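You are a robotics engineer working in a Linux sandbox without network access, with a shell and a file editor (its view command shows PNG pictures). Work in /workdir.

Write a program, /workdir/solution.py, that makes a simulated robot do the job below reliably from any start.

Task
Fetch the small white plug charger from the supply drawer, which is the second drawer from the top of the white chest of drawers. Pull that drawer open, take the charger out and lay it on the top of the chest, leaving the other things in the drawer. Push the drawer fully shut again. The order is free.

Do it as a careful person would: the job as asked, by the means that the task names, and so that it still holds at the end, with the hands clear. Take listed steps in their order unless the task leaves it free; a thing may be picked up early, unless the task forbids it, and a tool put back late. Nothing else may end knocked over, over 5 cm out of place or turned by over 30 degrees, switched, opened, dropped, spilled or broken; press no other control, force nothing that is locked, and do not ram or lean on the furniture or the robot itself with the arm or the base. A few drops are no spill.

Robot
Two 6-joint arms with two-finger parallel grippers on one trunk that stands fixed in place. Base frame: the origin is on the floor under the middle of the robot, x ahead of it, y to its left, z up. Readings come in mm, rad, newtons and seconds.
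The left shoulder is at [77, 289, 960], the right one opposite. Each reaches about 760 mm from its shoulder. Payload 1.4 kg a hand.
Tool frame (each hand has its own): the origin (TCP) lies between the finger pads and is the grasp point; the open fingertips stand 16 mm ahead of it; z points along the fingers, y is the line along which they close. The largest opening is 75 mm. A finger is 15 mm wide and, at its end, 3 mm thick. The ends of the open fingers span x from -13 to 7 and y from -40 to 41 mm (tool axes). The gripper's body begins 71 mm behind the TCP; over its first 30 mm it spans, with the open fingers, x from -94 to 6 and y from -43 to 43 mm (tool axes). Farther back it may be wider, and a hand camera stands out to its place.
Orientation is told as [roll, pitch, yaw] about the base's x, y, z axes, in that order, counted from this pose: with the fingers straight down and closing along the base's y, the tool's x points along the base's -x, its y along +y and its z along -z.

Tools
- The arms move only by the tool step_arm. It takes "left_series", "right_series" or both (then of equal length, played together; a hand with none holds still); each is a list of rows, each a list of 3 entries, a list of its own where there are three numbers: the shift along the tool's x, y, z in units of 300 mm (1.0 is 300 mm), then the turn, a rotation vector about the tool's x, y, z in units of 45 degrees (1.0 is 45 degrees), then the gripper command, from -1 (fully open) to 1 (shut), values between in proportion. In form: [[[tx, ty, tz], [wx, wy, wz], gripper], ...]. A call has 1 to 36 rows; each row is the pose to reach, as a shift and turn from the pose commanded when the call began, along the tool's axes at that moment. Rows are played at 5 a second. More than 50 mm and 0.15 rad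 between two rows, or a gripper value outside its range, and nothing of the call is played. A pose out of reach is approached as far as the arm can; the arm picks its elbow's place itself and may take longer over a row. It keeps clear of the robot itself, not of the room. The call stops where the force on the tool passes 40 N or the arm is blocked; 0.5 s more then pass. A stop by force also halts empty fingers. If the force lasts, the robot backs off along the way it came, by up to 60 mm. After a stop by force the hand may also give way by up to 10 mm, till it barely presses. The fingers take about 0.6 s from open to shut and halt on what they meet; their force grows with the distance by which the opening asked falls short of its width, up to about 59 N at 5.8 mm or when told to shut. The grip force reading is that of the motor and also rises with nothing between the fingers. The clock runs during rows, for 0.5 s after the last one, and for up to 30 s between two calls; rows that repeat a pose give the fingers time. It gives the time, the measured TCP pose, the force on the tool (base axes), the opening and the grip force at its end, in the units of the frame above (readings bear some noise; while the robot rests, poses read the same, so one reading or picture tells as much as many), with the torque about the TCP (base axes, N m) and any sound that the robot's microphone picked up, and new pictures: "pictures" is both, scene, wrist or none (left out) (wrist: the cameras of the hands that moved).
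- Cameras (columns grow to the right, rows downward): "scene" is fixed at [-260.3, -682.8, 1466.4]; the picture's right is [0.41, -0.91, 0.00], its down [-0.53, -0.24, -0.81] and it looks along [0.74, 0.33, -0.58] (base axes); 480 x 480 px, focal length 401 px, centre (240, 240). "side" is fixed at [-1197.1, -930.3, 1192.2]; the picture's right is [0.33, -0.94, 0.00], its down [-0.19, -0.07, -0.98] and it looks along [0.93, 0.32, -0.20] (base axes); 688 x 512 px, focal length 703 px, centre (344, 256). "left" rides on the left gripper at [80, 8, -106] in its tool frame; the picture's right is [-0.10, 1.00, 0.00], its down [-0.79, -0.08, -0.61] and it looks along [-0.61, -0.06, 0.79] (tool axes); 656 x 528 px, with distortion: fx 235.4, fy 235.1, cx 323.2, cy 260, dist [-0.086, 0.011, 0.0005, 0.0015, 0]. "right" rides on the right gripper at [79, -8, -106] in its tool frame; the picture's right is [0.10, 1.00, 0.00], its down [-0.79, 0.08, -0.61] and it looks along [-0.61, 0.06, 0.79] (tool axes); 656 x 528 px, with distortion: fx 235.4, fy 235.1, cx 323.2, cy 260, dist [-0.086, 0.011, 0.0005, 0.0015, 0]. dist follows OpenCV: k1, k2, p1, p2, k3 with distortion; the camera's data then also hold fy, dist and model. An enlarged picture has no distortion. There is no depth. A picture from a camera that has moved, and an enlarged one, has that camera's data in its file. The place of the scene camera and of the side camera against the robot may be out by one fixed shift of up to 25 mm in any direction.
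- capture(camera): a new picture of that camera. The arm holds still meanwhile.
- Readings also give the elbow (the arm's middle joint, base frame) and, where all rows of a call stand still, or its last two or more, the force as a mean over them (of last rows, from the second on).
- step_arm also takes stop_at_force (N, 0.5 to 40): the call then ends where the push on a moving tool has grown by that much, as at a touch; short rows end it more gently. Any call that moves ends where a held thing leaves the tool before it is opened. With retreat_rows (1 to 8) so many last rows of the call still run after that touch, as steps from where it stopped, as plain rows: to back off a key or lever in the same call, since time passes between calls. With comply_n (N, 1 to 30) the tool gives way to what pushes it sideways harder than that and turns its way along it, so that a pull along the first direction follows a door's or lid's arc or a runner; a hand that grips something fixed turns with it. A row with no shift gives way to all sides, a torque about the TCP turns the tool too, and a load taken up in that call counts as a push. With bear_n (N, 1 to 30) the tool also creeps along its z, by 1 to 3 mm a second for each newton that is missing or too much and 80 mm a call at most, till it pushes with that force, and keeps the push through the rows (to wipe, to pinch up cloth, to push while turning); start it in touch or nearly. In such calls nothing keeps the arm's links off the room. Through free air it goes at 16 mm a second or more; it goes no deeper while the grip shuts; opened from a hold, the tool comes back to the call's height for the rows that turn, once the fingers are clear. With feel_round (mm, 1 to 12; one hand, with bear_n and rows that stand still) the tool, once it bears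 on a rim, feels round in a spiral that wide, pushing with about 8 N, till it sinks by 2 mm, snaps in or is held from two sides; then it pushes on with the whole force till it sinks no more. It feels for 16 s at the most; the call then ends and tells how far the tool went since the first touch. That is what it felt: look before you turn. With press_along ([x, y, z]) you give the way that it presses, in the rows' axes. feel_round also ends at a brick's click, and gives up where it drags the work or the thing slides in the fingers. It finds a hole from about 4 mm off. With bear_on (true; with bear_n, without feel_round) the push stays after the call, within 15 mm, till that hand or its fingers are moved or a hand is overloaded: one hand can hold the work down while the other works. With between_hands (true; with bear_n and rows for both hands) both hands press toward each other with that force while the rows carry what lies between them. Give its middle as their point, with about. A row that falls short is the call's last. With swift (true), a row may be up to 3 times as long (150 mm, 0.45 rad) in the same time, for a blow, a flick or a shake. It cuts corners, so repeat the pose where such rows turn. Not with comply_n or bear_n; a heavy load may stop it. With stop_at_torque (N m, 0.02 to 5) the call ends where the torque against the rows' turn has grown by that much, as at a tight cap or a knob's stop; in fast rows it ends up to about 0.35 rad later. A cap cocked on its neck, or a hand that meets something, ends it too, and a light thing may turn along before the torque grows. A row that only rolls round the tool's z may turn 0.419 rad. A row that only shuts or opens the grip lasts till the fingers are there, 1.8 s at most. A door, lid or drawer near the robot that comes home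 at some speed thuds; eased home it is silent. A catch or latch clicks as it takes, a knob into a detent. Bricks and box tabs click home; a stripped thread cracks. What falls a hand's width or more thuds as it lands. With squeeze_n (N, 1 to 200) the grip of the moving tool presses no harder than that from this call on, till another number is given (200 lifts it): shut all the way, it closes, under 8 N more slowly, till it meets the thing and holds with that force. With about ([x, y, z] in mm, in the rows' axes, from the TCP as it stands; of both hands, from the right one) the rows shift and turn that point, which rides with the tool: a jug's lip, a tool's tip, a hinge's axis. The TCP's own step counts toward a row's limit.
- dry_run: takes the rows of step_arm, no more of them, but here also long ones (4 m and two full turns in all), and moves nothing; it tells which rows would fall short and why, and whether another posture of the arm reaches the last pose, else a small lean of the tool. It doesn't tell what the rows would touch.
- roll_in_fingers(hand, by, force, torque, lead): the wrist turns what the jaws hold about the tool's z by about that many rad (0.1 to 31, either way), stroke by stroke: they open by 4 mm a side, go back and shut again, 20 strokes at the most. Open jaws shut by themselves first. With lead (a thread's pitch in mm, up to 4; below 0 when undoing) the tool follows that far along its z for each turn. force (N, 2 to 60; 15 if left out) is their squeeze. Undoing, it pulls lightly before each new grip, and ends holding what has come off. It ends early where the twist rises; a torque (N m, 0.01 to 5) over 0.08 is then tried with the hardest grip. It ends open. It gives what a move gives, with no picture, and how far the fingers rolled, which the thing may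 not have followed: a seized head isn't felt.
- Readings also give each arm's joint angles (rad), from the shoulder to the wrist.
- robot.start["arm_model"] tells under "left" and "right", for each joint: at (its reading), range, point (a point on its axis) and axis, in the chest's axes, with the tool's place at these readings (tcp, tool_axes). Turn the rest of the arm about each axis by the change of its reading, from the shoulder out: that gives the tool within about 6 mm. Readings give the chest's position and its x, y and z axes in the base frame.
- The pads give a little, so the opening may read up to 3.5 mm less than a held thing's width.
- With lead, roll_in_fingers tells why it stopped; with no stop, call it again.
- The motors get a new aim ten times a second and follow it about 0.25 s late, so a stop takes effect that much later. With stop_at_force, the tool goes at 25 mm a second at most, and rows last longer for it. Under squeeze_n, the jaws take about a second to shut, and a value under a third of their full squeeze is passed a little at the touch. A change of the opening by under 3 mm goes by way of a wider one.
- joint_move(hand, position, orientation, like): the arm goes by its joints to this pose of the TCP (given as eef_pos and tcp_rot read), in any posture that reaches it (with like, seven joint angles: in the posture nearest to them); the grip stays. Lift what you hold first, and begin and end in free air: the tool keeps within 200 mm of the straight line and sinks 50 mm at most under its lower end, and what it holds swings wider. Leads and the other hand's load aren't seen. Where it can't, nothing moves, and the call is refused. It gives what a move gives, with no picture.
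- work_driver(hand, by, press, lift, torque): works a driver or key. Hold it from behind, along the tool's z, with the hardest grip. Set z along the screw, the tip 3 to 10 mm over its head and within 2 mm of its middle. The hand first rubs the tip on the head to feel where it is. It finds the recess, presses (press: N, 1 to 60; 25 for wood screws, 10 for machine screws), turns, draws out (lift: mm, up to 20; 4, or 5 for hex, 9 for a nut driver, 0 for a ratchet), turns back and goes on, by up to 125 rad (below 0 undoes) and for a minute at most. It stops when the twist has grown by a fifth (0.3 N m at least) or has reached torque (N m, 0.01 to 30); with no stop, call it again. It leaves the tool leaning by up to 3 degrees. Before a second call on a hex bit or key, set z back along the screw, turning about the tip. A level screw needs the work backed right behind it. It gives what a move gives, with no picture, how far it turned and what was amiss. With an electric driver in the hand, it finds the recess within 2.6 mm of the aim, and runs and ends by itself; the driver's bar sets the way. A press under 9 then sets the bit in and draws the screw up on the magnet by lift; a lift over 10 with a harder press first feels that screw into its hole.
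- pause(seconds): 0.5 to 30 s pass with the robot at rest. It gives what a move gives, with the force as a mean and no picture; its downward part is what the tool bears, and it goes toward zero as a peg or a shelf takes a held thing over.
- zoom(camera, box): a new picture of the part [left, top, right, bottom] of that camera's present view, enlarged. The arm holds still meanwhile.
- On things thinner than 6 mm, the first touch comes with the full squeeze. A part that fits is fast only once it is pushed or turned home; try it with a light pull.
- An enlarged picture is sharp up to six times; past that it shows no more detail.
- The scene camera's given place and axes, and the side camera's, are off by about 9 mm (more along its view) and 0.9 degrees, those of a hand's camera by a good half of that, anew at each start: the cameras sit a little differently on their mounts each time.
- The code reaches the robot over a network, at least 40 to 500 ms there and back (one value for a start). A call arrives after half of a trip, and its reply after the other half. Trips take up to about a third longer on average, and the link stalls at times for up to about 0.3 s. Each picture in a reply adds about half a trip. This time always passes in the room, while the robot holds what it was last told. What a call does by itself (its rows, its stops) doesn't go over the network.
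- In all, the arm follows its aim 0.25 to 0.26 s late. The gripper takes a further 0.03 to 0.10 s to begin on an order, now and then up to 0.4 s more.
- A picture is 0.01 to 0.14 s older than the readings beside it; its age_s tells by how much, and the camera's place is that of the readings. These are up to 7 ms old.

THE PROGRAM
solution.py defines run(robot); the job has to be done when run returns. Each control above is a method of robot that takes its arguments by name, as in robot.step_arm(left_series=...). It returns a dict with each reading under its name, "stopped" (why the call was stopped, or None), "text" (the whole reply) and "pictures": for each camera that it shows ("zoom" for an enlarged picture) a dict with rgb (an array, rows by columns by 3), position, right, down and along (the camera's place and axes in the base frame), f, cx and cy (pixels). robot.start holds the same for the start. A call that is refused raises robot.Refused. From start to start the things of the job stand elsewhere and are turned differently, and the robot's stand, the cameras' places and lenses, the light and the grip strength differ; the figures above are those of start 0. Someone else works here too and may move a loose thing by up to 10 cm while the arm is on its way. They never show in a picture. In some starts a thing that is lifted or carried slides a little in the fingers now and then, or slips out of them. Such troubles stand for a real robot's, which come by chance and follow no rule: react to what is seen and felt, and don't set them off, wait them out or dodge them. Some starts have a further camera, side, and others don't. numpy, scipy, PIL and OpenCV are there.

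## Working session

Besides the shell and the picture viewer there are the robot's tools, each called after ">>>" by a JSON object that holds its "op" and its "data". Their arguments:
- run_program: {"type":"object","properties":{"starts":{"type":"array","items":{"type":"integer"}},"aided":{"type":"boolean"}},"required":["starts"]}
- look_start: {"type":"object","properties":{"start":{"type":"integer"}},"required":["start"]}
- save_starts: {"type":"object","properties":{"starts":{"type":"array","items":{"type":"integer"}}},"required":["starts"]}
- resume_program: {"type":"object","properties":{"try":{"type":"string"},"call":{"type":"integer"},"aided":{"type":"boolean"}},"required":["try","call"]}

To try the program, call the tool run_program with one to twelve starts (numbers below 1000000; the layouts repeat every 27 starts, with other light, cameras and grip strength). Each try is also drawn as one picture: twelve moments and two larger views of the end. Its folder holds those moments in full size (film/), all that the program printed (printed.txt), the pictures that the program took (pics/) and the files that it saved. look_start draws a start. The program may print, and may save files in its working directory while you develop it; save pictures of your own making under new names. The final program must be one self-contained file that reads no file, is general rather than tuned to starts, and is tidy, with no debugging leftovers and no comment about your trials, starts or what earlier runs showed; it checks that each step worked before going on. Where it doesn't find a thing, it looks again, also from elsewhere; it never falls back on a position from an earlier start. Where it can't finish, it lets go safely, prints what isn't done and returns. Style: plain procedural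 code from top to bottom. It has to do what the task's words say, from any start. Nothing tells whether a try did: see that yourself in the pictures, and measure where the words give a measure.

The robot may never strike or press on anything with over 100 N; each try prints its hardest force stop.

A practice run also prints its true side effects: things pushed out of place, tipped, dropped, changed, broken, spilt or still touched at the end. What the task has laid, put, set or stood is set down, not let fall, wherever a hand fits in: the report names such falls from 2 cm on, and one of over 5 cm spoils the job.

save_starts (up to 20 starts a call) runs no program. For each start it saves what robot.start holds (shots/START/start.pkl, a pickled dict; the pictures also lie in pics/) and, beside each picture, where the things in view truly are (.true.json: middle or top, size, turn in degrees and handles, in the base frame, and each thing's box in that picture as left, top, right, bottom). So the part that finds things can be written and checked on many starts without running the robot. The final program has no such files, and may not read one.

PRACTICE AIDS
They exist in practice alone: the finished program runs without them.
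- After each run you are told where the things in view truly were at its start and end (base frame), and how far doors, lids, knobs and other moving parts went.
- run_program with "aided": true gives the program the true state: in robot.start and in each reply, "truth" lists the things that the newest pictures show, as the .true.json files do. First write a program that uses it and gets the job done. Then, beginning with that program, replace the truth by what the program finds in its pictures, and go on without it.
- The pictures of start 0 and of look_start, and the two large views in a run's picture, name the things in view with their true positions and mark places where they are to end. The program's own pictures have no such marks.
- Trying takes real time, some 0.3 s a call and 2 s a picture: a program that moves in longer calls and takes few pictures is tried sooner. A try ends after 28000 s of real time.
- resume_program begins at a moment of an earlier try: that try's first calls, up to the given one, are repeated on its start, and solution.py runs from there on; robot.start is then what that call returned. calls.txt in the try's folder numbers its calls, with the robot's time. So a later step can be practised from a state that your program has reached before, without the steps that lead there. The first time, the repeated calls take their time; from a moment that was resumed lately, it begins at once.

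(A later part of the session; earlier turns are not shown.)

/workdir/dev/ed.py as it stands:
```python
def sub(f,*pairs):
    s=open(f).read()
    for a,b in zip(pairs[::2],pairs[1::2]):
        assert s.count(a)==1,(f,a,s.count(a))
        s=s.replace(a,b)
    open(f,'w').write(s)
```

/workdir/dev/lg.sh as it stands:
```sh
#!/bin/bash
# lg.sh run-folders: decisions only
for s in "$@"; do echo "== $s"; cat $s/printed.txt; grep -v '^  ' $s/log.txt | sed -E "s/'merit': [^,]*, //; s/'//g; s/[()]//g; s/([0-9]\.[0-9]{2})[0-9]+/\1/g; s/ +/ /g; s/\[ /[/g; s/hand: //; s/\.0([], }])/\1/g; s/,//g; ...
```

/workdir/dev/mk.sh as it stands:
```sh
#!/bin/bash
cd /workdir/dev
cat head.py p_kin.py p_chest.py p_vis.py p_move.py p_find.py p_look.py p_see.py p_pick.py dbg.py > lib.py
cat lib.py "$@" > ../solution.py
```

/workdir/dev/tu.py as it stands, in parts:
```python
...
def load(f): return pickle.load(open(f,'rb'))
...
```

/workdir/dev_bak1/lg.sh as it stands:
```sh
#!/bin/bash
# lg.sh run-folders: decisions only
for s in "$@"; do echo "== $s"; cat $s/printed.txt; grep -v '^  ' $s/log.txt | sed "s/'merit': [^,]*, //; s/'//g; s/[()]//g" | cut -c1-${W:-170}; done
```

```bash
cd /workdir/dev && ls && cat p_pick.py
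```

```text
a.txt
b.txt
b0.py
base0.py
c0.py
dbg.py
doc.txt
dz.pkl
e1.py
e2.py
e3.py
e4.py
e5.py
e6.py
e7.py
ed.py
emb.py
fin.py
final.py
head.py
lg.sh
lib.py
m.png
m2.png
mk.sh
obs.pkl
ov.py
p_chest.py
p_find.py
p_kin.py
p_look.py
p_main.py
p_move.py
p_pick.py
p_see.py
p_see_old.py
p_see_v2.py
p_vis.py
show.py
showp.py
state.py
t_blob.py
t_cal.py
t_cal2.py
t_dz.py
t_edge.py
t_feas.py
t_hist.py
t_knob.py
t_np.py
t_np2.py
t_np3.py
t_push.py
t_push2.py
t_rect.py
t_ref.py
t_rim.py
t_rk.py
t_show.py
t_start.py
t_top.py
t_trk.py
t_why.py
tu.py
vis0.py
# ---------------------------------------------------------------- fetching the charger

PICK_SLACK = (0, 0, 0, 6, 8, 99)
PICK_STANDOFF, GRIP_PLAY = 60.0, 21.0
RAKE_STANDOFF, RAKE_GAP, RAKE_DEPTH = np.array([0.0, 15.0, 42.0]), 9.0, 11.0
FINGER_POINTS = ((-8, -6, 16), (7, -6, 16), (-8, 3, 16), (7, 3, 16),
                 (-22, 4, 1), (-36, 8, -14), (7, 8, -14), (-60, 12, -35))
PAD = np.array([-1.0, 0.0, 8.0])
SPANS = CHARGER + [PRONG_LENGTH, 0, 0]
TILTS = degrees(-24, 48, 6)


def area_of(job, level):
    """The drawer's floor or the chest's top: x and y from, x and y to."""
    if level == TOP_HEIGHT:
        return -HALF_WIDTH, -300.0, HALF_WIDTH, 0.0
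    return -DRAWER_HALF_WIDTH, job["opening"] - DRAWER_DEPTH, DRAWER_HALF_WIDTH, job["opening"] - FRONT_THICKNESS


def enlarged(job, hand, picture, view, place):
    """An enlarged picture of the surroundings of a place, and the pose of its camera; None if it is out of view."""
    pixels = project(picture, view, place + grid_of([-55, 55], [-55, 55], [0]))
    size = np.array(picture["rgb"].shape[1::-1])
    low, high = np.clip(pixels.min(0), 0, size), np.clip(pixels.max(0), 0, size)
    if (high - low).min() < 20:
        return None
    try:
        zoom = job["robot"].zoom(camera=hand, box=[int(value) for value in np.r_[low, high]])["pictures"]["zoom"]
    except job["robot"].Refused:
        return None
    SAVE(job,hand,zoom,'zoom',full=picture,place=place)
    return zoom, view @ np.linalg.inv(camera_pose(picture)) @ camera_pose(zoom)


def look_for_charger(job, hand, level, near):
    """Look for the charger on a level from where the hand is. Returns its pose, level and neighbours; or None."""
    picture, view = look(job, hand)
    for place in pale_blobs(picture, view, area_of(job, level), level, near)[:6]:
        zoom = enlarged(job, hand, picture, view, place)
        charger, score = recognise_charger(*zoom, place, level) if zoom else (None, 0.0)
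        NOTE('charger',place,score,None if score<0.9 else (charger[:3,3],round(np.degrees(np.arctan2(charger[1,0],charger[0,0]))),round(half_height(charger))),TRUE_CHARGER(job))
        if score > 1.08:
            return {"pose": charger, "level": level, "neighbours": neighbours(picture, view, charger)}
    return None


def look_again(job, hand, found):
    """Refine the charger's pose from where the hand is now. False if it may no longer lie there."""
    zoom = enlarged(job, hand, *look(job, hand), found["pose"][:3, 3])
    charger = track_charger(*zoom, found["pose"], found["level"]) if zoom else None
    NOTE('again',DEBUG.get('share'),None if charger is None else (charger[:3,3],round(np.degrees(np.arctan2(charger[1,0],charger[0,0])))),TRUE_CHARGER(job))
    if charger is None or apart(charger, found["pose"])[0] > 20:
        return found["confirmed"]
    found["pose"] = charger
    return True


def search(job, level, near=None, looks=4):
    """Look over a level from one viewpoint after another, each chosen for what has not been seen well yet."""
    x0, y0, x1, y1 = area_of(job, level)
    points = grid_of(np.linspace(x0 + 40, x1 - 40, 11), np.linspace(y0 + 20, y1 - 25, 7), [level + 12])
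    if near is None:
        weights = np.exp(-(points[:, 0] / 300) ** 2)
    else:
        weights = 1 / (1 + (((points - near)[:, :2] / 90) ** 2).sum(1)) ** 2
    for _ in range(looks):
        hand = go_and_look(job, points, weights)
        found = look_for_charger(job, hand, level, near) if hand else None
        if found or hand is None:
            return found
        camera = in_chest(job, camera_now(job, hand))
        near_by = np.minimum((330 / np.linalg.norm(points - camera[:3, 3], axis=1)) ** 2, 0.9)
        weights = weights * (1 - near_by * in_sight(job, hand, camera[None], points)[0])
    return None


def ready_gap(axis):
    return min(SPANS[axis] + GRIP_PLAY, OPENING)


def hold_pose(charger, axis, spin, tilt, lean, height, short):
    """Tool poses that close along one of the charger's axes: spun about the vertical, tilted about that axis,
    leaning along it, with the lowest fingertip that high over the ground and that short of the charger's middle."""
    heading = np.arctan2(charger[1, axis], charger[0, axis]) - np.pi / 2
    axes = turn("z", heading + spin) @ turn("x", lean) @ turn("y", -np.asarray(tilt)) @ FINGERS_DOWN
    along = np.cross(UP, charger[:3, axis])
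    place = charger[:3, 3] - axes @ PAD - (np.sign(axes[..., 2] @ along + 1e-6) * short)[..., None] * along
    place += (SPANS - CHARGER)[axis] / 2 * charger[:3, 0]
    tips = grid_of([-8, 7], np.array([-0.5, 0.5]) * ready_gap(axis), [16])
    place[..., 2] = charger[2, 3] - CHARGER[2] / 2 + height - (axes[..., 2, :] @ tips.T).min(-1)
    return pose(place, axes)


def backed(poses, distance):
    return shifted(poses, -distance * poses[..., :3, 2])


def laying_options(job, hand):
    """Ways to set a thing down on a free part of the top: the tool's x, y, heading and tilt, and the room left."""
    options = grid_of(np.arange(-360, 361, 30), [-55, -70, -85], np.arange(-1.8, 1.81, 0.3), degrees(-24, 60, 6))
    spots = np.c_[options[:, :2], np.full(len(options), TOP_HEIGHT + 22)]
    free = np.min([box_distance(spots, np.array(box)) for box in job["on top"]], 0)
    options, spots, free = options[free > 30], spots[free > 30], free[free > 30]
    poses, room = job["chest"] @ pose(spots, facing(options[:, 2], options[:, 3])), room_for(job, hand)
    spare = [ease(hand, backed(poses, distance), ready_gap(1), room, PICK_SLACK) for distance in (0, PICK_STANDOFF)]
    options = np.c_[options, np.minimum(np.min(spare, 0), free - 20)]
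    return options[options[:, 4] > 13]


def plan_pick(job, hand, found, axis, tilts):
    """The grip along an axis of the charger, with one of the given tilts, that leaves this hand the most room."""
    charger, gap = found["pose"], ready_gap(axis)
    if axis == 0:
        options = grid_of([0], [0, np.pi], tilts, [0], [4], [PRONG_OFFSET])
    else:
        options = grid_of(degrees(-20, 20, 10), [0, np.pi], tilts, degrees(-12, 12, 6), [4, 8], [0, 5, 10])
    spin, _, _, lean, height, short = options.T
    firm = (height + 50 * np.abs(lean) < 15) & (short + 25 * np.abs(spin) < 10.5)
    spin, flip, tilt, lean, height, short = options[firm].T
    grips, room = hold_pose(charger, axis, spin + flip, tilt, lean, height, short), room_for(job, hand)
    spare = np.min([ease(hand, job["chest"] @ backed(grips, d), gap, room, PICK_SLACK) for d in (0, PICK_STANDOFF)], 0)
    if not (spare > 11).any():
        return None
    fingers = [(x, side * (gap / 2 + y), z) for side in (-1, 1) for x, y, z in FINGER_POINTS]
    points = np.array(fingers + [(93, 0, -124)]) @ np.swapaxes(grips[:, :3, :3], 1, 2) + grips[:, None, :3, 3]
    balls = np.vstack([found["neighbours"], [0, 0, 0, 0]])
    beside = (cdist(points.reshape(-1, 3), balls[:, :3]) - balls[:, 3]).min(1).reshape(len(grips), -1)
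    spare = np.minimum(spare, beside[:, -1] - 15)
    if found["level"] == DRAWER_FLOOR:
        area = np.reshape(area_of(job, DRAWER_FLOOR), (2, 2))
        spare = np.minimum(spare, 11 - box_distance(points[:, :-1, :2], area).max(1))
    easy = (spare > 15) & (np.abs(tilt) < 0.55) & (short < 7) & (beside.min(1) > 0)
    merit = (np.minimum(spare, 28) + 1.5 * np.minimum(beside.min(1), 6) + 30 * easy - 0.8 * height
             - 10 * np.abs(tilt - 0.2) - 25 * np.abs(spin) - 45 * np.abs(lean) - 0.4 * short - 20 * (axis == 0))
    k = np.where(spare > 11, merit, -np.inf).argmax()
    grip = (axis, spin[k] + flip[k], tilt[k], lean[k], height[k], short[k])
    return {"merit": merit[k], "hand": hand, "grip": grip, "easy": easy[k]} if spare[k] > 11 else None


def closing_axes(charger):
    """The charger's own axes along which the fingers may take it."""
    return (1, 0) if abs(charger[2, 2]) > 0.7 else (2,)


def holding(job, hand):
    return job["reading"][hand + "_finger_gap"] > CHARGER[2] - 8


def choose_grip(job, found):
    """The best grip of those with which the hand could also set the charger down about level."""
    plans = []
    for hand in HANDS:
        laying_tilts = laying_options(job, hand)[:, 3]
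        tilts = [tilt for tilt in TILTS if (np.abs(laying_tilts - tilt) < 0.33).any()]
        plans += [plan_pick(job, hand, found, axis, tilts) for axis in closing_axes(found["pose"]) if tilts]
    return best_plan(job, plans)


def pick(job, found, plan):
    """Close in on the charger by sight, grip it and lift it. Returns how it is held, or None if it is not."""
    hand, axis = plan["hand"], plan["grip"][0]

    def grip_pose():
        return job["chest"] @ hold_pose(found["pose"], *plan["grip"])

    job["gap"][hand] = OPENING
    if not travel(job, hand, backed(grip_pose(), PICK_STANDOFF)) or not look_again(job, hand, found):
        return None
    job["gap"][hand] = ready_gap(axis)
    settle(job, hand, backed(grip_pose(), 34))
    if look_again(job, hand, found) and settle(job, hand, grip_pose(), step=5) < 7:
        gap = set_fingers(job, hand, 0.0, squeeze_n=40)
        SAVE(job,hand,take_picture(job,hand),'gripped'); NOTE('gripped',gap,TRUE_CHARGER(job))
        if not CHARGER[axis] - 5 < gap < SPANS[axis] + 3:
            set_fingers(job, hand, ready_gap(axis))
    taken_at = tool_pose(job, hand)
    settle(job, hand, shifted(backed(grip_pose(), PICK_STANDOFF), 10 * UP))
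    if job["gap"][hand] > 0 or not holding(job, hand):
        return None
    height = taken_at[2, 3] - found["pose"][2, 3] + half_height(found["pose"])
    return {"hand": hand, "tilt": plan["grip"][2], "height": height, "axis": axis, "taken at": taken_at}


def rear_edge(charger, ways):
    """Where fingertips that move along the ways meet the charger, a little under its upper edge."""
    to_edge = np.abs(unit(ways) @ charger[:3, :3]) @ (CHARGER / 2 - CHARGER_ROUNDING) + CHARGER_ROUNDING
    return charger[:3, 3] - to_edge[..., None] * unit(ways) + (half_height(charger) - RAKE_DEPTH) * UP


def rake_ways(job, found, vain_ways):
    """Free ways toward the drawer's middle for the charger, the best first: with room for the fingertips behind it,
    square to its faces so that it turns little, and unlike those that have failed to move it."""
    charger, balls = found["pose"], np.vstack([found["neighbours"], [0, 0, 0, 0]])
    area = np.reshape(area_of(job, DRAWER_FLOOR), (2, 2))
    course, length = grid_of(degrees(-180, 165, 15), [25, 40, 55, 75]).T
    ways = length[:, None] * turn("z", course)[..., 1]
    body = apply(charger, grid_of([-12, 12, 34], [-9, 9], [0]))
    points = body[:, :2] + (ways[:, None, :2] * np.linspace(0.15, 1, 9)[:, None])[:, :, None]
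    beside = (cdist(points.reshape(-1, 2), balls[:, :2]) - balls[:, 3] - 10).min(1).reshape(points.shape[:3]).min(2)
    inside = box_distance(points, area).max((1, 2)) < 0
    cramped = np.maximum(box_distance((rear_edge(charger, ways) - 10 * unit(ways))[:, :2], area), 0)
    tried = (unit(ways) @ unit(np.reshape(vain_ways, (-1, 3))).T > 0.9).sum(1)
    off_middle = charger[:3, 3] - [40, job["opening"] - DRAWER_DEPTH / 2, 0]
    gain = (np.abs(off_middle) - np.abs(off_middle + ways)) @ [0.4, 1, 0]
    merit = (np.minimum(gain, 60) + 2.5 * np.minimum(beside.min(1), 8) + np.minimum(beside[:, -1], 20) - length / 10
             - 60 * np.abs(unit(ways) @ charger[:3, :3]).sum(1) - 8 * cramped - 100 * tried)
    usable = inside & (gain > 5) & (beside.min(1) > -6)
    return ways[usable][np.argsort(-merit[usable])]


def plan_rake(job, hand, charger, way):
    """How this hand sets its shut fingertips behind the charger's upper edge to draw it along the way."""
    area, edge = np.reshape(area_of(job, DRAWER_FLOOR), (2, 2)), rear_edge(charger, way)
    heading, pitch, roll = grid_of(np.linspace(-1.2, 1.2, 9), np.linspace(-0.45, 0.9, 10), degrees(-102, 102, 17)).T
    axes = facing(heading, pitch) @ turn("z", roll)
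    edgewise = axes[..., 0] @ unit(way)
    overhang = np.maximum(6 * edgewise, -18 * edgewise)
    places = edge - (RAKE_GAP + overhang)[:, None] * unit(way)
    places[:, :2] = np.clip(places[:, :2], area[0] + 7, area[1] - 7)
    tips, moves = axes @ SHUT_TIPS.T, edge + way - places
    touches = pose(places - np.c_[tips[:, :2].mean(2), tips[:, 2].min(1)], axes)
    room = np.min([ease(hand, job["chest"] @ shifted(touches, shift), 0.0, room_for(job, hand), PICK_SLACK)
                   for shift in (0, moves, RAKE_STANDOFF, moves + RAKE_STANDOFF)], 0)
    merit = np.minimum(room, 28) - 25 * np.abs(pitch) - 14 * np.abs(edgewise) - overhang
    k = np.where(room > 14, merit, -np.inf).argmax()
    return {"merit": merit[k], "hand": hand, "touch": touches[k], "move": moves[k]} if room[k] > 14 else None


def choose_rake(job, found, vain_ways):
    for way in rake_ways(job, found, vain_ways)[:30]:
        plan = best_plan(job, [plan_rake(job, hand, found["pose"], way) for hand in HANDS])
        if plan:
            return plan
    return None


def rake(job, found, plan):
    """Draw the charger out of a tight part of the drawer with the shut fingertips behind its upper edge."""
    hand, planned_for = plan["hand"], found["pose"][:3, 3]
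    move, standoff = job["chest"][:3, :3] @ plan["move"], job["chest"][:3, :3] @ RAKE_STANDOFF
    job["gap"][hand] = 0.0
    if not travel(job, hand, shifted(job["chest"] @ plan["touch"], standoff)) or not look_again(job, hand, found):
        return
    touch = job["chest"] @ shifted(plan["touch"], found["pose"][:3, 3] - planned_for)
    settle(job, hand, shifted(touch, (RAKE_DEPTH + 10) * UP))
    follow(job, hand, [touch], step=4)
    SAVE(job,hand,take_picture(job,hand),'touch'); NOTE('touch',tool_pose(job,hand)[2,3]-touch[2,3],TRUE_CHARGER(job))
    follow(job, hand, [shifted(tool_pose(job, hand), move)], step=5)
    SAVE(job,hand,take_picture(job,hand),'raked'); NOTE('raked',TRUE_CHARGER(job))
    now = tool_pose(job, hand)
    follow(job, hand, [shifted(now, 25 * UP - 8 * unit(move))], step=10)
    settle(job, hand, shifted(now, standoff))


def level_under(job, hand):
    _, y, z = in_chest(job, tool_pose(job, hand))[:3, 3]
    return TOP_HEIGHT if y < 0 and z > TOP_HEIGHT else DRAWER_FLOOR


def set_down(job, held, down):
    """Lower the held charger until it rests, with the tool about at the given pose; let go and withdraw."""
    hand = held["hand"]
    lower_to_touch(job, hand, down)
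    NOTE('down at',tool_pose(job, hand)[2, 3] - down[2, 3],holding(job,hand)); SAVE(job,hand,take_picture(job,hand),'down'); NOTE(TRUE_CHARGER(job))
    still_held = holding(job, hand)
    set_fingers(job, hand, ready_gap(held["axis"]))
    settle(job, hand, shifted(backed(tool_pose(job, hand), PICK_STANDOFF), 10 * UP))
    return still_held


def lay_down(job, held):
    """Carry the charger to a free spot on the top and set it down, or else put it back. True if it was laid."""
    hand, options = held["hand"], laying_options(job, held["hand"])
    x, y, heading, tilt, room = options.T
    off_level = np.abs(tilt - held["tilt"])
    merit = np.minimum(room, 35) - 70 * off_level - 4 * np.abs(heading) - np.abs(x) / 60 - np.abs(y + 70) / 5
    for k in np.argsort(-merit)[:40:8]:
        NOTE('lay',options[k]*[1,1,57.3,57.3,1],held['tilt']*57.3,held['height'])
        z = TOP_HEIGHT + held["height"] + 14 * off_level[k]
        down = job["chest"] @ pose([x[k], y[k], z], facing(heading[k], tilt[k]))
        there = travel(job, hand, shifted(down, 36 * UP))
        if not holding(job, hand):
            NOTE('LOST',in_chest(job,tool_pose(job,hand))[:3,3])
            return False
        if there:
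            return set_down(job, held, down)
    travel(job, hand, shifted(held["taken at"], 36 * UP))
    now = tool_pose(job, hand)
    if holding(job, hand):
        set_down(job, held, shifted(now, (level_under(job, hand) + held["height"] - now[2, 3]) * UP))
    return False
```

```bash
cd /workdir/dev && cat p_main.py && cat t_rk.py
```

```text
# ---------------------------------------------------------------- the job


def new_job(robot):
    """All that the program knows about the robot and the room; the steps fill it in as they go."""
    pictures = robot.start["pictures"]
    job = {"robot": robot, "reading": robot.start, "gap": dict.fromkeys(HANDS, OPENING), "clicks": 0,
           "chest": None, "opening": 0.0, "on top": UNSEEN_TOP, "views": [], "got there": dict.fromkeys(HANDS, True),
           "offsets": {hand: np.zeros(6) for hand in HANDS}, "mount shifts": {hand: [] for hand in HANDS},
           "lens": {hand: {key: value for key, value in pictures[hand].items() if key != "rgb"} for hand in HANDS}}
    job["mount"] = {hand: np.linalg.inv(read_pose(job, hand)) @ camera_pose(pictures[hand]) for hand in HANDS}
    return job


def fetch_charger(job):
    """Take the charger from the open drawer to the top, anew if it moves or slips. True once it is seen lying there."""
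    levels, near, rakes, vain_ways, laid = [DRAWER_FLOOR], None, 0, [], False
    for _ in range(16):
        found = search(job, levels[0], near) or (search(job, levels[1]) if levels[1:] else None)
        if found is None:
            return False
        on_top = found["level"] == TOP_HEIGHT
        if on_top and laid:
            return True
        found["confirmed"] = near is not None and np.linalg.norm(found["pose"][:3, 3] - near) < 10
        vain_ways = vain_ways if found["confirmed"] else []
        levels.sort(key=lambda level: level != found["level"])
        near, laid, plan = found["pose"][:3, 3], False, choose_grip(job, found)
        NOTE('pick plan',plan and {k:np.round(np.array(v,float),2).tolist() if k!='hand' else v for k,v in plan.items()},found['confirmed'])
        if not on_top and rakes < 7 and (plan is None or not plan["easy"]):
            raking = choose_rake(job, found, vain_ways)
            NOTE('rake',raking and {k:np.round(np.array(v,float),2).tolist() if k!='hand' else v for k,v in raking.items() if k!='touch'})
            if raking:
                rake(job, found, raking)
                rakes, vain_ways = rakes + 1, vain_ways + [raking["move"]]
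                continue
        if plan is None:
            return on_top
        held = pick(job, found, plan)
        if held:
            laid = lay_down(job, held)
            near = in_chest(job, tool_pose(job, held["hand"]))[:3, 3]
            levels = sorted((DRAWER_FLOOR, TOP_HEIGHT), key=lambda level: level != level_under(job, held["hand"]))
    return False


def run(robot):
    job = new_job(robot)
    job['C']=true_chest(robot.start)
    if not find_chest(job):
        print("Not done: the chest of drawers was not found.")
        return
    for hand in ("right", "left"):
        survey(job, hand)
    if not survey_top(job):
        print("Not done: the chest's top could not be looked over, so the charger was not fetched.")
    elif not open_drawer(job):
        print("Not done: the drawer could not be opened.")
    elif not fetch_charger(job):
        print("Not done: the charger is not on the top.")
    if job["opening"] > 0 and not shut_drawer(job):
        print("Not done: the drawer is not shut.")
    for hand in HANDS:
        park(job, hand)
from tu import *
import os
from multiprocessing import Pool
def one(f):
    n=int(os.path.basename(f)[:2]); z=load(os.path.dirname(f)+'/%02d_zoom.pkl'%(n-3)); job=z['job']; job.setdefault('got there',dict.fromkeys(HANDS,True))
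    c,s=recognise_charger(z['picture'],view_of(z),z['place'],DRAWER_FLOOR); V=in_chest(job,camera_now(job,z['hand']))
    fd={'pose':c,'level':DRAWER_FLOOR,'neighbours':neighbours(z['full'],V,c)}; vain=[]; out=f[8:-10].replace('_start',':')
    for _ in range(3 if '1018' in f or '19/16' in f else 2):
        t=time.process_time(); p=choose_rake(job,fd,vain); t=time.process_time()-t
        if p is None: out+=' None'; break
        tips=apply(np.linalg.inv(c),apply(p['touch'],SHUT_TIPS))
        out+=' | %s %s clear %.0f t%.0f'%(p['hand'][0],p['move'][:2].round(),box_distance(tips[:,:2],np.array([-CHARGER[:2]/2,CHARGER[:2]/2])).min(),t); vain.append(p['move'])
    return out
if __name__=='__main__':
    fs=sorted(glob.glob('../runs/01[6-7]*/*_touch.pkl')+glob.glob('../runs/019*67/*_touch.pkl')+glob.glob('../runs/02*/*_touch.pkl'))
    print('\n'.join(Pool(2).map(one,fs)))
```

```bash
cd /workdir/dev && python3 - <<'E'
from ed import sub
sub('t_rk.py', "z=load(os.path.dirname(f)+'/%02d_zoom.pkl'%(n-3));", "zs=[g for g in sorted(glob.glob(os.path.dirname(f)+'/*_zoom.pkl')) if int(os.path.basename(g)[:2])<=n-3]; z=load(zs[-1]);")
E
grep -n "pale_ground\|keep = (peak" p_vis.py; ./mk.sh p_main.py; timeout 560 python3 t_rk.py; ls ../runs | tail -25
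```

```text
82:    keep = (peak >= before) & (peak > after) & (ground > np.maximum(smooth[v, u] + 0.03, np.percentile(light, 70) - 0.7))
016:11/16 | r [-76.  44.] clear 6 t0 | r [-89.   0.] clear 8 t0
016:14/18 | r [-22.  81.] clear 7 t1 | r [47. 13.] clear 7 t1
016:6/16 | r [18. 63.] clear 7 t1 | r [-22.  80.] clear 6 t1
017:18/16 | r [ 0. 85.] clear 8 t1 | r [-58.  34.] clear 7 t1
017:19/16 | r [-61.  52.] clear -0 t1 | r [-40.   0.] clear 9 t0 | r [-17.  48.] clear -5 t1
017:19/22 | r [ 0. 84.] clear 7 t1 | r [-42.  73.] clear 5 t1
017:20/25 | r [ 0. 84.] clear 7 t1 | r [-42.  73.] clear 7 t1
017:26/16 | r [ 0. 84.] clear 8 t1 | r [-33.  56.] clear 7 t1
019:67/16 | r [-61.  61.] clear 8 t1 | r [-86.  23.] clear 6 t1
021:1018/16 | r [-61.  52.] clear -0 t0 | r [-40.   0.] clear 9 t0 | r [-17.  48.] clear -5 t0
021:1018/22 | r [ 0. 84.] clear 7 t1 | r [-42.  73.] clear 6 t1 | r [42. 74.] clear 7 t1
018_start35
018_start37
018_start38
018_start40
019_start28
019_start29
019_start31
019_start36
019_start39
019_start41
019_start47
019_start50
019_start55
019_start67
020_start1001
020_start1005
020_start1012
020_start1018
020_start1023
020_start2002
020_start2009
020_start2014
020_start2021
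020_start3003
021_start1018
```

```bash
cd /workdir/dev && cat p_move.py; cat dbg.py
```

```text
# ---------------------------------------------------------------- moving


def read_pose(job, hand):
    """The tool's pose as the motors tell it."""
    axes = Rot.from_euler("xyz", job["reading"][hand + "_tcp_rot"]).as_matrix() @ FINGERS_DOWN
    return pose(job["reading"][hand + "_eef_pos"], axes)


def with_offsets(hand, poses, offsets):
    return arm_frames(hand, joints_for(hand, poses)[0] + offsets)[3]


def tool_pose(job, hand):
    """The tool's pose, corrected for the joint offsets that the pictures have shown."""
    return with_offsets(hand, read_pose(job, hand), job["offsets"][hand])


def other(hand):
    return HANDS[1 - HANDS.index(hand)]


def parked(job, hand):
    """Joint angles that fold the arm up over its base, turned outward as far as there is room."""
    outward = 1 if hand == "left" else -1
    joints = np.array([[outward * heading, -0.4, 1.95, 1.3, 0, 0] for heading in np.arange(0.6, -0.9, -0.15)])
    room = {"chest": job["chest"], "other arm": [], "boxes": chest_boxes(job["opening"], UNSEEN_TOP)}
    return joints[np.minimum(clearance(hand, joints, OPENING, room), 45).argmax()]


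def room_for(job, hand, opening=None, other_joints=None):
    """What the arm has to keep clear of; unless told otherwise, with the drawer as it is and the other arm parked."""
    other_joints = parked(job, other(hand)) if other_joints is None else other_joints
    centres, radii, _ = arm_balls(other(hand), other_joints, OPENING)
    return {"chest": job["chest"], "other arm": np.c_[centres, radii], "offsets": job["offsets"][hand],
            "boxes": chest_boxes(job["opening"] if opening is None else opening, job["on top"])}


def play(job, hand, poses, **options):
    """One call of step_arm through the given poses, with the opening that is set for the hand."""
    steps = np.linalg.inv(read_pose(job, hand)) @ with_offsets(hand, np.asarray(poses), -job["offsets"][hand])
    turns = Rot.from_matrix(steps[:, :3, :3]).as_rotvec() / (np.pi / 4)
    grip = 1 - 2 * job["gap"][hand] / OPENING
    rows = [[(shift / 300).tolist(), spin.tolist(), float(grip)] for shift, spin in zip(steps[:, :3, 3], turns)]
    try:
        job["reading"] = job["robot"].step_arm(**{hand + "_series": rows}, **options)
    except job["robot"].Refused:
        NOTE('REFUSED',hand)
        return "refused"
    job["clicks"] += "click" in job["reading"]["text"]
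    LOG(job,hand,poses)
    return job["reading"]["stopped"]


def follow(job, hand, waypoints, step=35.0, **options):
    """Move through the waypoints, starting and ending gently. Returns why it was stopped, if it was."""
    waypoints = [tool_pose(job, hand)] + list(waypoints)
    legs = [apart(a, b) for a, b in zip(waypoints, waypoints[1:])]
    marks = np.r_[0, np.cumsum([max(length / step, angle / 0.11, 1e-6) for length, angle in legs])]
    count = int(np.ceil(marks[-1])) + (2 if marks[-1] > 1 else 0)
    pace = np.minimum(np.minimum(np.arange(1, count + 1), np.arange(count, 0, -1)) / 3, 1)
    places = np.interp(pace.cumsum() / pace.sum() * marks[-1], marks, np.arange(len(marks)))
    index = np.minimum(places.astype(int), len(legs) - 1)
    poses = np.array([between(waypoints[i], waypoints[i + 1], [place - i])[0] for i, place in zip(index, places)])
    for part in np.array_split(poses, (len(poses) - 1) // 26 + 1):
        distance, angle = apart(tool_pose(job, hand), part[0])
        if distance > 42 or angle > 0.13:
            part = np.concatenate([between(tool_pose(job, hand), part[0], [0.34, 0.67]), part])
        stopped = play(job, hand, part, **options)
        if stopped or "out of reach" in job["reading"]["text"]:
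            return stopped or "out of reach"
    return None


def move_clear(job, hand, target):
    """Bring the tool to the target along a clear way. True if it got there."""
    room = room_for(job, hand, other_joints=joints_for(other(hand), tool_pose(job, other(hand)))[0])
    for _ in range(3):
        start, goal = joints_for(hand, np.array([tool_pose(job, hand), target]))[0]
        path = find_path(hand, start, goal, job["gap"][hand], room)
        if path is None:
            NOTE('NO PATH',hand); SAVE(job,hand,None,'nopath',target=target)
            return False
        if "held thing" in (follow(job, hand, arm_frames(hand, path[1:])[3]) or ""):
            return False
        distance, angle = apart(tool_pose(job, hand), target)
        if distance < 20 and angle < 0.07:
            return True
    NOTE('NOT THERE',hand)
    return False


def park(job, hand):
    target = arm_frames(hand, parked(job, hand))[3]
    return apart(tool_pose(job, hand), target)[0] < 40 or move_clear(job, hand, target)


def travel(job, hand, target):
    """Park the other arm, and bring this one's tool to the target. True if it got there."""
    park(job, other(hand))
    job["got there"][hand] = move_clear(job, hand, target)
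    return job["got there"][hand]


def best_plan(job, plans):
    """The plan of most merit, if possible for a hand that got to its last target; None if there is none."""
    return max(filter(None, plans), key=lambda plan: (job["got there"][plan["hand"]], plan["merit"]), default=None)


def settle(job, hand, target, step=15.0):
    """Work against the joints' friction until the tool is at a nearby target or held up. Returns how far off it is."""
    before = np.inf
    for _ in range(4):
        distance, angle = apart(tool_pose(job, hand), target)
        if distance < 3 and angle < 0.03 or distance > max(0.8 * before, 9) or follow(job, hand, [target], step=step):
            break
        before = distance
    return apart(tool_pose(job, hand), target)[0]


def set_fingers(job, hand, gap, **options):
    job["gap"][hand] = gap
    play(job, hand, [tool_pose(job, hand)] * 4, **options)
    return job["reading"][hand + "_finger_gap"]


def lower_to_touch(job, hand, expected):
    """Lower the tool in short steps until it stalls near the pose where a touch is expected."""
    settle(job, hand, shifted(expected, 16 * UP))
    for _ in range(7):
        above = tool_pose(job, hand)[2, 3] - expected[2, 3]
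        follow(job, hand, [shifted(expected, (above - 7) * UP)], step=3.5)
        if above < 14 and tool_pose(job, hand)[2, 3] - expected[2, 3] > above - 3:
            break


def take_picture(job, hand):
    return job["robot"].capture(camera=hand)["pictures"][hand]
import pickle
np.set_printoptions(precision=1,suppress=True,linewidth=190)
def NOTE(*a):
    a=[round(float(x),2) if isinstance(x,(float,np.floating)) else x for x in a]
    with open('log.txt','a') as f: print(' '.join(map(str,a)).replace('np.float64','').replace('array',''),file=f)
def LOG(job,hand,poses):
    r=job['reading']; d=np.linalg.inv(poses[-1])@tool_pose(job,hand)
    extra=[l for l in r['text'].split('\n') if not l.startswith(('left','right','chest','time_s'))]
    P=tool_pose(job,hand) if job['chest'] is None else np.linalg.inv(job['chest'])@tool_pose(job,hand)
    NOTE(f"  {hand[0]} t{r['time_s']} n{len(poses)}",P[:3,3],'err',tool_pose(job,hand)[:3,3]-poses[-1][:3,3],round(np.degrees(apart(d,np.eye(4))[1]),1),'F',r[hand+'_wrist_force'],'gap',r[hand+'_finger_gap'],(r['stopped'] or '').replace('the force on the tool changed by as much as was asked','force').replace('; the commanded pose now lies on the row\'s line, as far along as the tool got','').replace('stopped in ',''),[e[:90] for e in extra if not e.startswith('stopped')] or '')
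def keep(name,r): pickle.dump(r,open(name+'.pkl','wb'))
def TRUTH(job,name,key=None):
    for t in job['reading'].get('truth',[]):
        if t['name'].startswith(name): return t[key] if key else t
COUNT=[0]
def SAVE(job,hand,picture,tag,**more):
    import copy
    COUNT[0]+=1
    j={k:v for k,v in job.items() if k not in('robot','reading')}; j['reading']={k:v for k,v in job['reading'].items() if k!='pictures'}
    keep(f'{COUNT[0]:02d}_{tag}',dict(job=j,hand=hand,picture=picture,**more))
def true_chest(r):
    for t in r.get('truth',[]):
        if t['name'].startswith('second white'):
            R=turn('z',np.pi/4); m=np.mean(t['handles'],0); m[2]=0
            return pose(m-R@[0,KNOB_OUT+t['now'],0],R)
def take_picture(job, hand):
    reply = job["robot"].capture(camera=hand)
    job['reading']['truth']=reply.get('truth',[])
    return reply["pictures"][hand]
DEBUG={}
def TRUE_CHARGER(job):
    t=TRUTH(job,'plug')
    if t and job.get('C') is not None:
        a=np.radians(t['yaw']-45); return apply(np.linalg.inv(job['C']),t['centre'])-9.5*np.array([np.cos(a),np.sin(a),0]),(t['yaw']-45+180)%360-180,t['tilt']
def resume(robot):
    job=pickle.loads(zlib.decompress(base64.b64decode(STATE))); job['robot']=robot; job['reading']=robot.start; return job
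```

```bash
cd /workdir/dev && grep -n "keep = " -B8 -A4 p_vis.py | sed -n 1,40p; W=200 X='^knob' ./lg.sh ../runs/021_start1018 ../runs/017_start19 | head -90
```

```text
74-    xx, yy, xy = (ndi.gaussian_filter(light, 1.2, order=order) for order in ((0, 2), (2, 0), (1, 1)))
75-    strength = (xx + yy) / 2 + np.hypot((xx - yy) / 2, xy)
76-    v, u = np.nonzero(strength > 0.008)
77-    angle = np.arctan2(2 * xy, xx - yy)[v, u] / 2
78-    points, across = np.c_[u, v].astype(float), np.c_[np.cos(angle), np.sin(angle)]
79-    before, peak, after = (sample(strength, points + k * across) for k in (-1, 0, 1))
80-    smooth = ndi.gaussian_filter(light, 0.8)
81-    ground = np.minimum(sample(smooth, points - 4.5 * across), sample(smooth, points + 4.5 * across))
82:    keep = (peak >= before) & (peak > after) & (ground > np.maximum(smooth[v, u] + 0.03, np.percentile(light, 70) - 0.7))
83-    points += across * (0.5 * (before - after) / np.minimum(before - 2 * peak + after, -1e-9))[:, None]
84-    marked = np.zeros(light.shape, bool)
85-    marked[v[keep], u[keep]] = True
86-    labels = ndi.label(ndi.binary_dilation(marked, np.ones((3, 3))), np.ones((3, 3)))[0][v[keep], u[keep]]
== ../runs/021_start1018
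top right [-25 -25 -25 -25 -25 -25 -25 -25 -25 -150 -150 -105 -101 -105 -133 -150 -150 -150 -150 -150 -129 -125 -25 -25]
plan {left side: 1 around: 0 leans: 0.59 0.75 to: 343}
opening 343 343.0
charger [76.5 -8. 508. ] 1.27 [77.3 -10.9 504. ] 99 12 [76.3 -14.4 505. ] 98 0
pick plan None False
rake {right move: [-16.56 48.22 0]}
again 0.97 [77.3 -7.7 506.4] 99 [76.3 -14.4 505. ] 98 0
touch 6.87 [77.  -15.1 506. ] 98 1
raked [55.6 25.9 505. ] 97 0
charger [52.5 29.5 508. ] 1.27 [52.8 29.  505.6] 97 12 [50.8 28.  505. ] 98 0
pick plan {right grip: [1 3.14 0.73 0 4 10] easy: 0} False
rake {right move: [0 84 0]}
again 0.95 [54.2 33.2 505.7] 98 [50.8 28.  505. ] 98 0
touch -0.67 [50.8 28.  505. ] 98 0
raked [50.4 103.7 505. ] 100 0
charger [45. 106. 508.] 1.3 [45.4 103.9 501.6] 98 12 [43.2 103.7 505. ] 99 0
pick plan {right grip: [1 3.14 0.21 0 4 0] easy: 1} False
again 0.97 [46.9 109.8 504.8] 98 [43.2 103.7 505. ] 99 0
again 1 [46.9 110.6 505. ] 98 [43.2 103.7 505. ] 99 0
gripped 35 [43.9 103.  505. ] 99 0
lay [150. -55. 51.6 24. 27.6] 12 21.24
down at -2.69 True
[154.6 -61.8 834. ] 142 13
charger [150.5 -63. 835. ] 1.25 [151.2 -64.3 828.4] 141 12 [151.  -59.6 832. ] 142 0
plan {left to: 0} [285. 17.9 600. ]
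slide felt 2.19 1 1
== ../runs/017_start19
top right [-25 -25 -25 -25 -25 -25 -25 -25 -25 -150 -150 -101 -97 -105 -150 -150 -150 -150 -150 -150 -121 -25 -25 -25]
plan {left side: 1 around: 0 leans: 0.59 0.75 to: 343 room: 21.78}
opening 343 343.0
charger [69. -6.5 508. ] 1.25 [69.8 -10.8 502.6] 99 12 [76.3 -14.4 505. ] 98 0
pick plan None False
rake {right move: [-16.56 48.26 0] room: 35.15 o: [0.3 0.9 -1.5]}
again 1 [72.1 -7.7 507.1] 98 [76.3 -14.4 505. ] 98 0
touch 7 [77.9 -15.8 507. ] 99 2
raked [59.3 25.2 505. ] 98 0
charger [48. 32.5 508. ] 1.27 [49.1 31.8 504.6] 97 12 [52.9 30.1 505. ] 98 0
pick plan {right grip: [1 3.14 0.73 0 4 10] easy: 0 room: 25.55 beside: 39.48} False
rake {right move: [0 84 0] room: 27.73 o: [0 0.6 -1.5]}
again 1 [50.4 34.7 506.2] 97 [52.9 30.1 505. ] 98 0
touch 1.17 [52.9 30.1 505. ] 98 0
raked [49.8 105.1 505. ] 96 0
charger [45. 106. 508.] 1.25 [46.  106.  503.2] 93 12 [47.9 105.  505. ] 93 0
pick plan {right grip: [1 3.14 0.31 0 4 0] easy: 1 room: 41.95 beside: 6.27} False
again 1 [45.4 111.6 505. ] 94 [47.9 105.  505. ] 93 0
again 0.97 [46.2 110.8 505. ] 94 [47.9 105.  505. ] 93 0
gripped 35.3 [48.7 105.7 505. ] 94 0
lay [150. -55. 34.4 30. 34.7] 18 20.63
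down at -2.42 True
[157.5 -61.6 834. ] 125 13
charger [150.5 -63. 835. ] 1.25 [151.6 -64.  827.8] 125 12 [156.8 -59.4 832. ] 125 0
plan {left to: 0 room: 24.39} [315. 17.9 600. ]
slide felt 3.2 1 1
```

```bash
cd /workdir/dev && python3 - <<'E'
from ed import sub
sub('p_vis.py', """    keep = (peak >= before) & (peak > after) & (ground > np.maximum(smooth[v, u] + 0.03, np.percentile(light, 70) - 0.7))
""", """    pale_ground = ground > np.maximum(smooth[v, u] + 0.03, np.percentile(light, 70) - 0.7)
    keep = (peak >= before) & (peak > after) & pale_ground
""")
E
./mk.sh p_main.py; ls -la ../solution.py; cat head.py
```

```text
-rw-r--r-- 1 agent agent 82238 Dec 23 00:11 ../solution.py
import cv2
import numpy as np
from scipy import ndimage as ndi
from scipy.optimize import least_squares
from scipy.spatial.distance import cdist
from scipy.spatial.transform import Rotation as Rot
```

>>> {"op": "run_program", "data": {"starts": [1018,46,73,100,127], "aided": true}}

```text
start 1018: the program ran to its end; ended at 246 s after 109 calls; force stops 0; side effects: none; picture: runs/022_start1018/film.png
truly, at the start (base frame, mm): second white chest drawer middle [526.0, -314.0, 527.0], slid to 0.0 (shut 0.0, open 343.0); white chest top top [573.0, -361.0, 820.0], turned -135.0 degrees; measuring jug middle [551.0, -325.0, 892.0], turned -115.0 degrees; tea towel middle [327.0, -467.0, 823.0], its own corners [[465.0, -437.0, 821.0], [461.0, -431.0, 823.0], [456.0, -438.0, 824.0], [457.0, -442.0, 825.0]], 27% lying open; top white chest drawer middle [527.0, -315.0, 696.0], slid to 0.0 (shut 0.0, open 343.0)
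truly, at the end (base frame, mm): second white chest drawer middle [526.0, -314.0, 527.0], slid to -0.0 (shut 0.0, open 343.0); plug charger middle [562.0, -143.0, 832.0], turned -173.0 degrees; white chest top top [573.0, -361.0, 820.0], turned -135.0 degrees; tea towel middle [327.0, -467.0, 823.0], its own corners [[465.0, -437.0, 821.0], [461.0, -431.0, 823.0], [456.0, -438.0, 824.0], [457.0, -442.0, 825.0]], 27% lying open; measuring jug middle [551.0, -325.0, 892.0], turned -115.0 degrees; mug middle [410.0, -665.0, 867.0], turned 175.0 degrees
truly, parts that move: second white chest drawer slides from 0 (shut) to 343 (open) mm: 0 at the start, 0 to 343 on the way, -0 at the end; top white chest drawer slides from 0 (shut) to 343 (open) mm: 0 at the start, 0 to 0 on the way, 0 at the end; third white chest drawer slides from 0 (shut) to 343 (open) mm: 0 at the start, 0 to 0 on the way, 0 at the end; bottom white chest drawer slides from 0 (shut) to 343 (open) mm: 0 at the start, 0 to 0 on the way, 0 at the end

start 46: the program ran to its end; ended at 255 s after 94 calls; force stops 0; side effects: none; picture: runs/022_start46/film.png
truly, at the start (base frame, mm): second white chest drawer middle [526.0, -314.0, 527.0], slid to 0.0 (shut 0.0, open 343.0); white chest top top [573.0, -361.0, 820.0], turned -135.0 degrees; measuring jug middle [551.0, -325.0, 892.0], turned -115.0 degrees; tea towel middle [327.0, -467.0, 823.0], its own corners [[465.0, -437.0, 821.0], [461.0, -431.0, 823.0], [456.0, -438.0, 824.0], [457.0, -442.0, 825.0]], 27% lying open; top white chest drawer middle [527.0, -315.0, 696.0], slid to 0.0 (shut 0.0, open 343.0)
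truly, at the end (base frame, mm): second white chest drawer middle [526.0, -314.0, 527.0], slid to -0.0 (shut 0.0, open 343.0); plug charger middle [563.0, -147.0, 832.0], turned -172.0 degrees; white chest top top [573.0, -361.0, 820.0], turned -135.0 degrees; tea towel middle [327.0, -467.0, 823.0], its own corners [[465.0, -437.0, 821.0], [461.0, -431.0, 823.0], [456.0, -438.0, 824.0], [457.0, -442.0, 825.0]], 27% lying open; measuring jug middle [551.0, -325.0, 892.0], turned -115.0 degrees; mug middle [410.0, -665.0, 867.0], turned 175.0 degrees; top white chest drawer middle [527.0, -315.0, 696.0], slid to 0.0 (shut 0.0, open 343.0)
truly, parts that move: second white chest drawer slides from 0 (shut) to 343 (open) mm: 0 at the start, 0 to 343 on the way, -0 at the end; top white chest drawer slides from 0 (shut) to 343 (open) mm: 0 at the start, 0 to 0 on the way, 0 at the end; third white chest drawer slides from 0 (shut) to 343 (open) mm: 0 at the start, 0 to 0 on the way, 0 at the end; bottom white chest drawer slides from 0 (shut) to 343 (open) mm: 0 at the start, 0 to 0 on the way, 0 at the end

start 73: the program ran to its end; ended at 232 s after 95 calls; force stops 0; side effects: none; picture: runs/022_start73/film.png
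truly, at the start (base frame, mm): second white chest drawer middle [526.0, -314.0, 527.0], slid to 0.0 (shut 0.0, open 343.0); white chest top top [573.0, -361.0, 820.0], turned -135.0 degrees; measuring jug middle [551.0, -325.0, 892.0], turned -115.0 degrees; tea towel middle [327.0, -467.0, 823.0], its own corners [[465.0, -437.0, 821.0], [461.0, -431.0, 823.0], [456.0, -438.0, 824.0], [457.0, -442.0, 825.0]], 27% lying open; top white chest drawer middle [527.0, -315.0, 696.0], slid to 0.0 (shut 0.0, open 343.0)
truly, at the end (base frame, mm): second white chest drawer middle [526.0, -314.0, 527.0], slid to -0.0 (shut 0.0, open 343.0); plug charger middle [561.0, -146.0, 832.0], turned -173.0 degrees; white chest top top [573.0, -361.0, 820.0], turned -135.0 degrees; tea towel middle [327.0, -467.0, 823.0], its own corners [[465.0, -437.0, 821.0], [461.0, -431.0, 823.0], [456.0, -438.0, 824.0], [457.0, -442.0, 825.0]], 27% lying open; measuring jug middle [551.0, -325.0, 892.0], turned -115.0 degrees; mug middle [410.0, -665.0, 867.0], turned 175.0 degrees; top white chest drawer middle [527.0, -315.0, 696.0], slid to 0.0 (shut 0.0, open 343.0)
truly, parts that move: second white chest drawer slides from 0 (shut) to 343 (open) mm: 0 at the start, 0 to 343 on the way, -0 at the end; top white chest drawer slides from 0 (shut) to 343 (open) mm: 0 at the start, 0 to 0 on the way, 0 at the end; third white chest drawer slides from 0 (shut) to 343 (open) mm: 0 at the start, 0 to 0 on the way, 0 at the end; bottom white chest drawer slides from 0 (shut) to 343 (open) mm: 0 at the start, 0 to 0 on the way, 0 at the end

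start 100: the program ran to its end; ended at 253 s after 93 calls; force stops 0; side effects: none; picture: runs/022_start100/film.png
truly, at the start (base frame, mm): second white chest drawer middle [526.0, -314.0, 527.0], slid to 0.0 (shut 0.0, open 343.0); white chest top top [573.0, -361.0, 820.0], turned -135.0 degrees; measuring jug middle [551.0, -325.0, 892.0], turned -115.0 degrees; tea towel middle [327.0, -467.0, 823.0], its own corners [[465.0, -437.0, 821.0], [461.0, -431.0, 823.0], [456.0, -438.0, 824.0], [457.0, -442.0, 825.0]], 27% lying open; top white chest drawer middle [527.0, -315.0, 696.0], slid to 0.0 (shut 0.0, open 343.0); mug middle [410.0, -665.0, 867.0], turned 175.0 degrees
truly, at the end (base frame, mm): second white chest drawer middle [526.0, -314.0, 527.0], slid to -0.0 (shut 0.0, open 343.0); plug charger middle [561.0, -149.0, 832.0], turned -172.0 degrees; white chest top top [573.0, -361.0, 820.0], turned -135.0 degrees; tea towel middle [327.0, -467.0, 823.0], its own corners [[465.0, -437.0, 821.0], [461.0, -431.0, 823.0], [456.0, -438.0, 824.0], [457.0, -442.0, 825.0]], 27% lying open; measuring jug middle [551.0, -325.0, 892.0], turned -115.0 degrees; mug middle [410.0, -665.0, 867.0], turned 175.0 degrees; top white chest drawer middle [527.0, -315.0, 696.0], slid to 0.0 (shut 0.0, open 343.0)
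truly, parts that move: second white chest drawer slides from 0 (shut) to 343 (open) mm: 0 at the start, 0 to 343 on the way, -0 at the end; top white chest drawer slides from 0 (shut) to 343 (open) mm: 0 at the start, 0 to 0 on the way, 0 at the end; third white chest drawer slides from 0 (shut) to 343 (open) mm: 0 at the start, 0 to 0 on the way, 0 at the end; bottom white chest drawer slides from 0 (shut) to 343 (open) mm: 0 at the start, 0 to 0 on the way, 0 at the end

start 127: the program ran to its end; ended at 233 s after 97 calls; force stops 0; side effects: none; picture: runs/022_start127/film.png
truly, at the start (base frame, mm): second white chest drawer middle [526.0, -314.0, 527.0], slid to 0.0 (shut 0.0, open 343.0); white chest top top [573.0, -361.0, 820.0], turned -135.0 degrees; measuring jug middle [551.0, -325.0, 892.0], turned -115.0 degrees; tea towel middle [327.0, -467.0, 823.0], its own corners [[465.0, -437.0, 821.0], [461.0, -431.0, 823.0], [456.0, -438.0, 824.0], [457.0, -442.0, 825.0]], 27% lying open; top white chest drawer middle [527.0, -315.0, 696.0], slid to 0.0 (shut 0.0, open 343.0)
truly, at the end (base frame, mm): second white chest drawer middle [526.0, -314.0, 527.0], slid to -0.0 (shut 0.0, open 343.0); plug charger middle [579.0, -126.0, 832.0], turned 170.0 degrees; white chest top top [573.0, -361.0, 820.0], turned -135.0 degrees; tea towel middle [327.0, -467.0, 823.0], its own corners [[465.0, -437.0, 821.0], [461.0, -431.0, 823.0], [456.0, -438.0, 824.0], [457.0, -442.0, 825.0]], 27% lying open; measuring jug middle [551.0, -325.0, 892.0], turned -115.0 degrees; mug middle [410.0, -665.0, 867.0], turned 175.0 degrees; top white chest drawer middle [527.0, -315.0, 696.0], slid to 0.0 (shut 0.0, open 343.0)
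truly, parts that move: second white chest drawer slides from 0 (shut) to 343 (open) mm: 0 at the start, 0 to 343 on the way, -0 at the end; top white chest drawer slides from 0 (shut) to 343 (open) mm: 0 at the start, 0 to 0 on the way, 0 at the end; third white chest drawer slides from 0 (shut) to 343 (open) mm: 0 at the start, 0 to 0 on the way, 0 at the end; bottom white chest drawer slides from 0 (shut) to 343 (open) mm: 0 at the start, 0 to 0 on the way, 0 at the end
```

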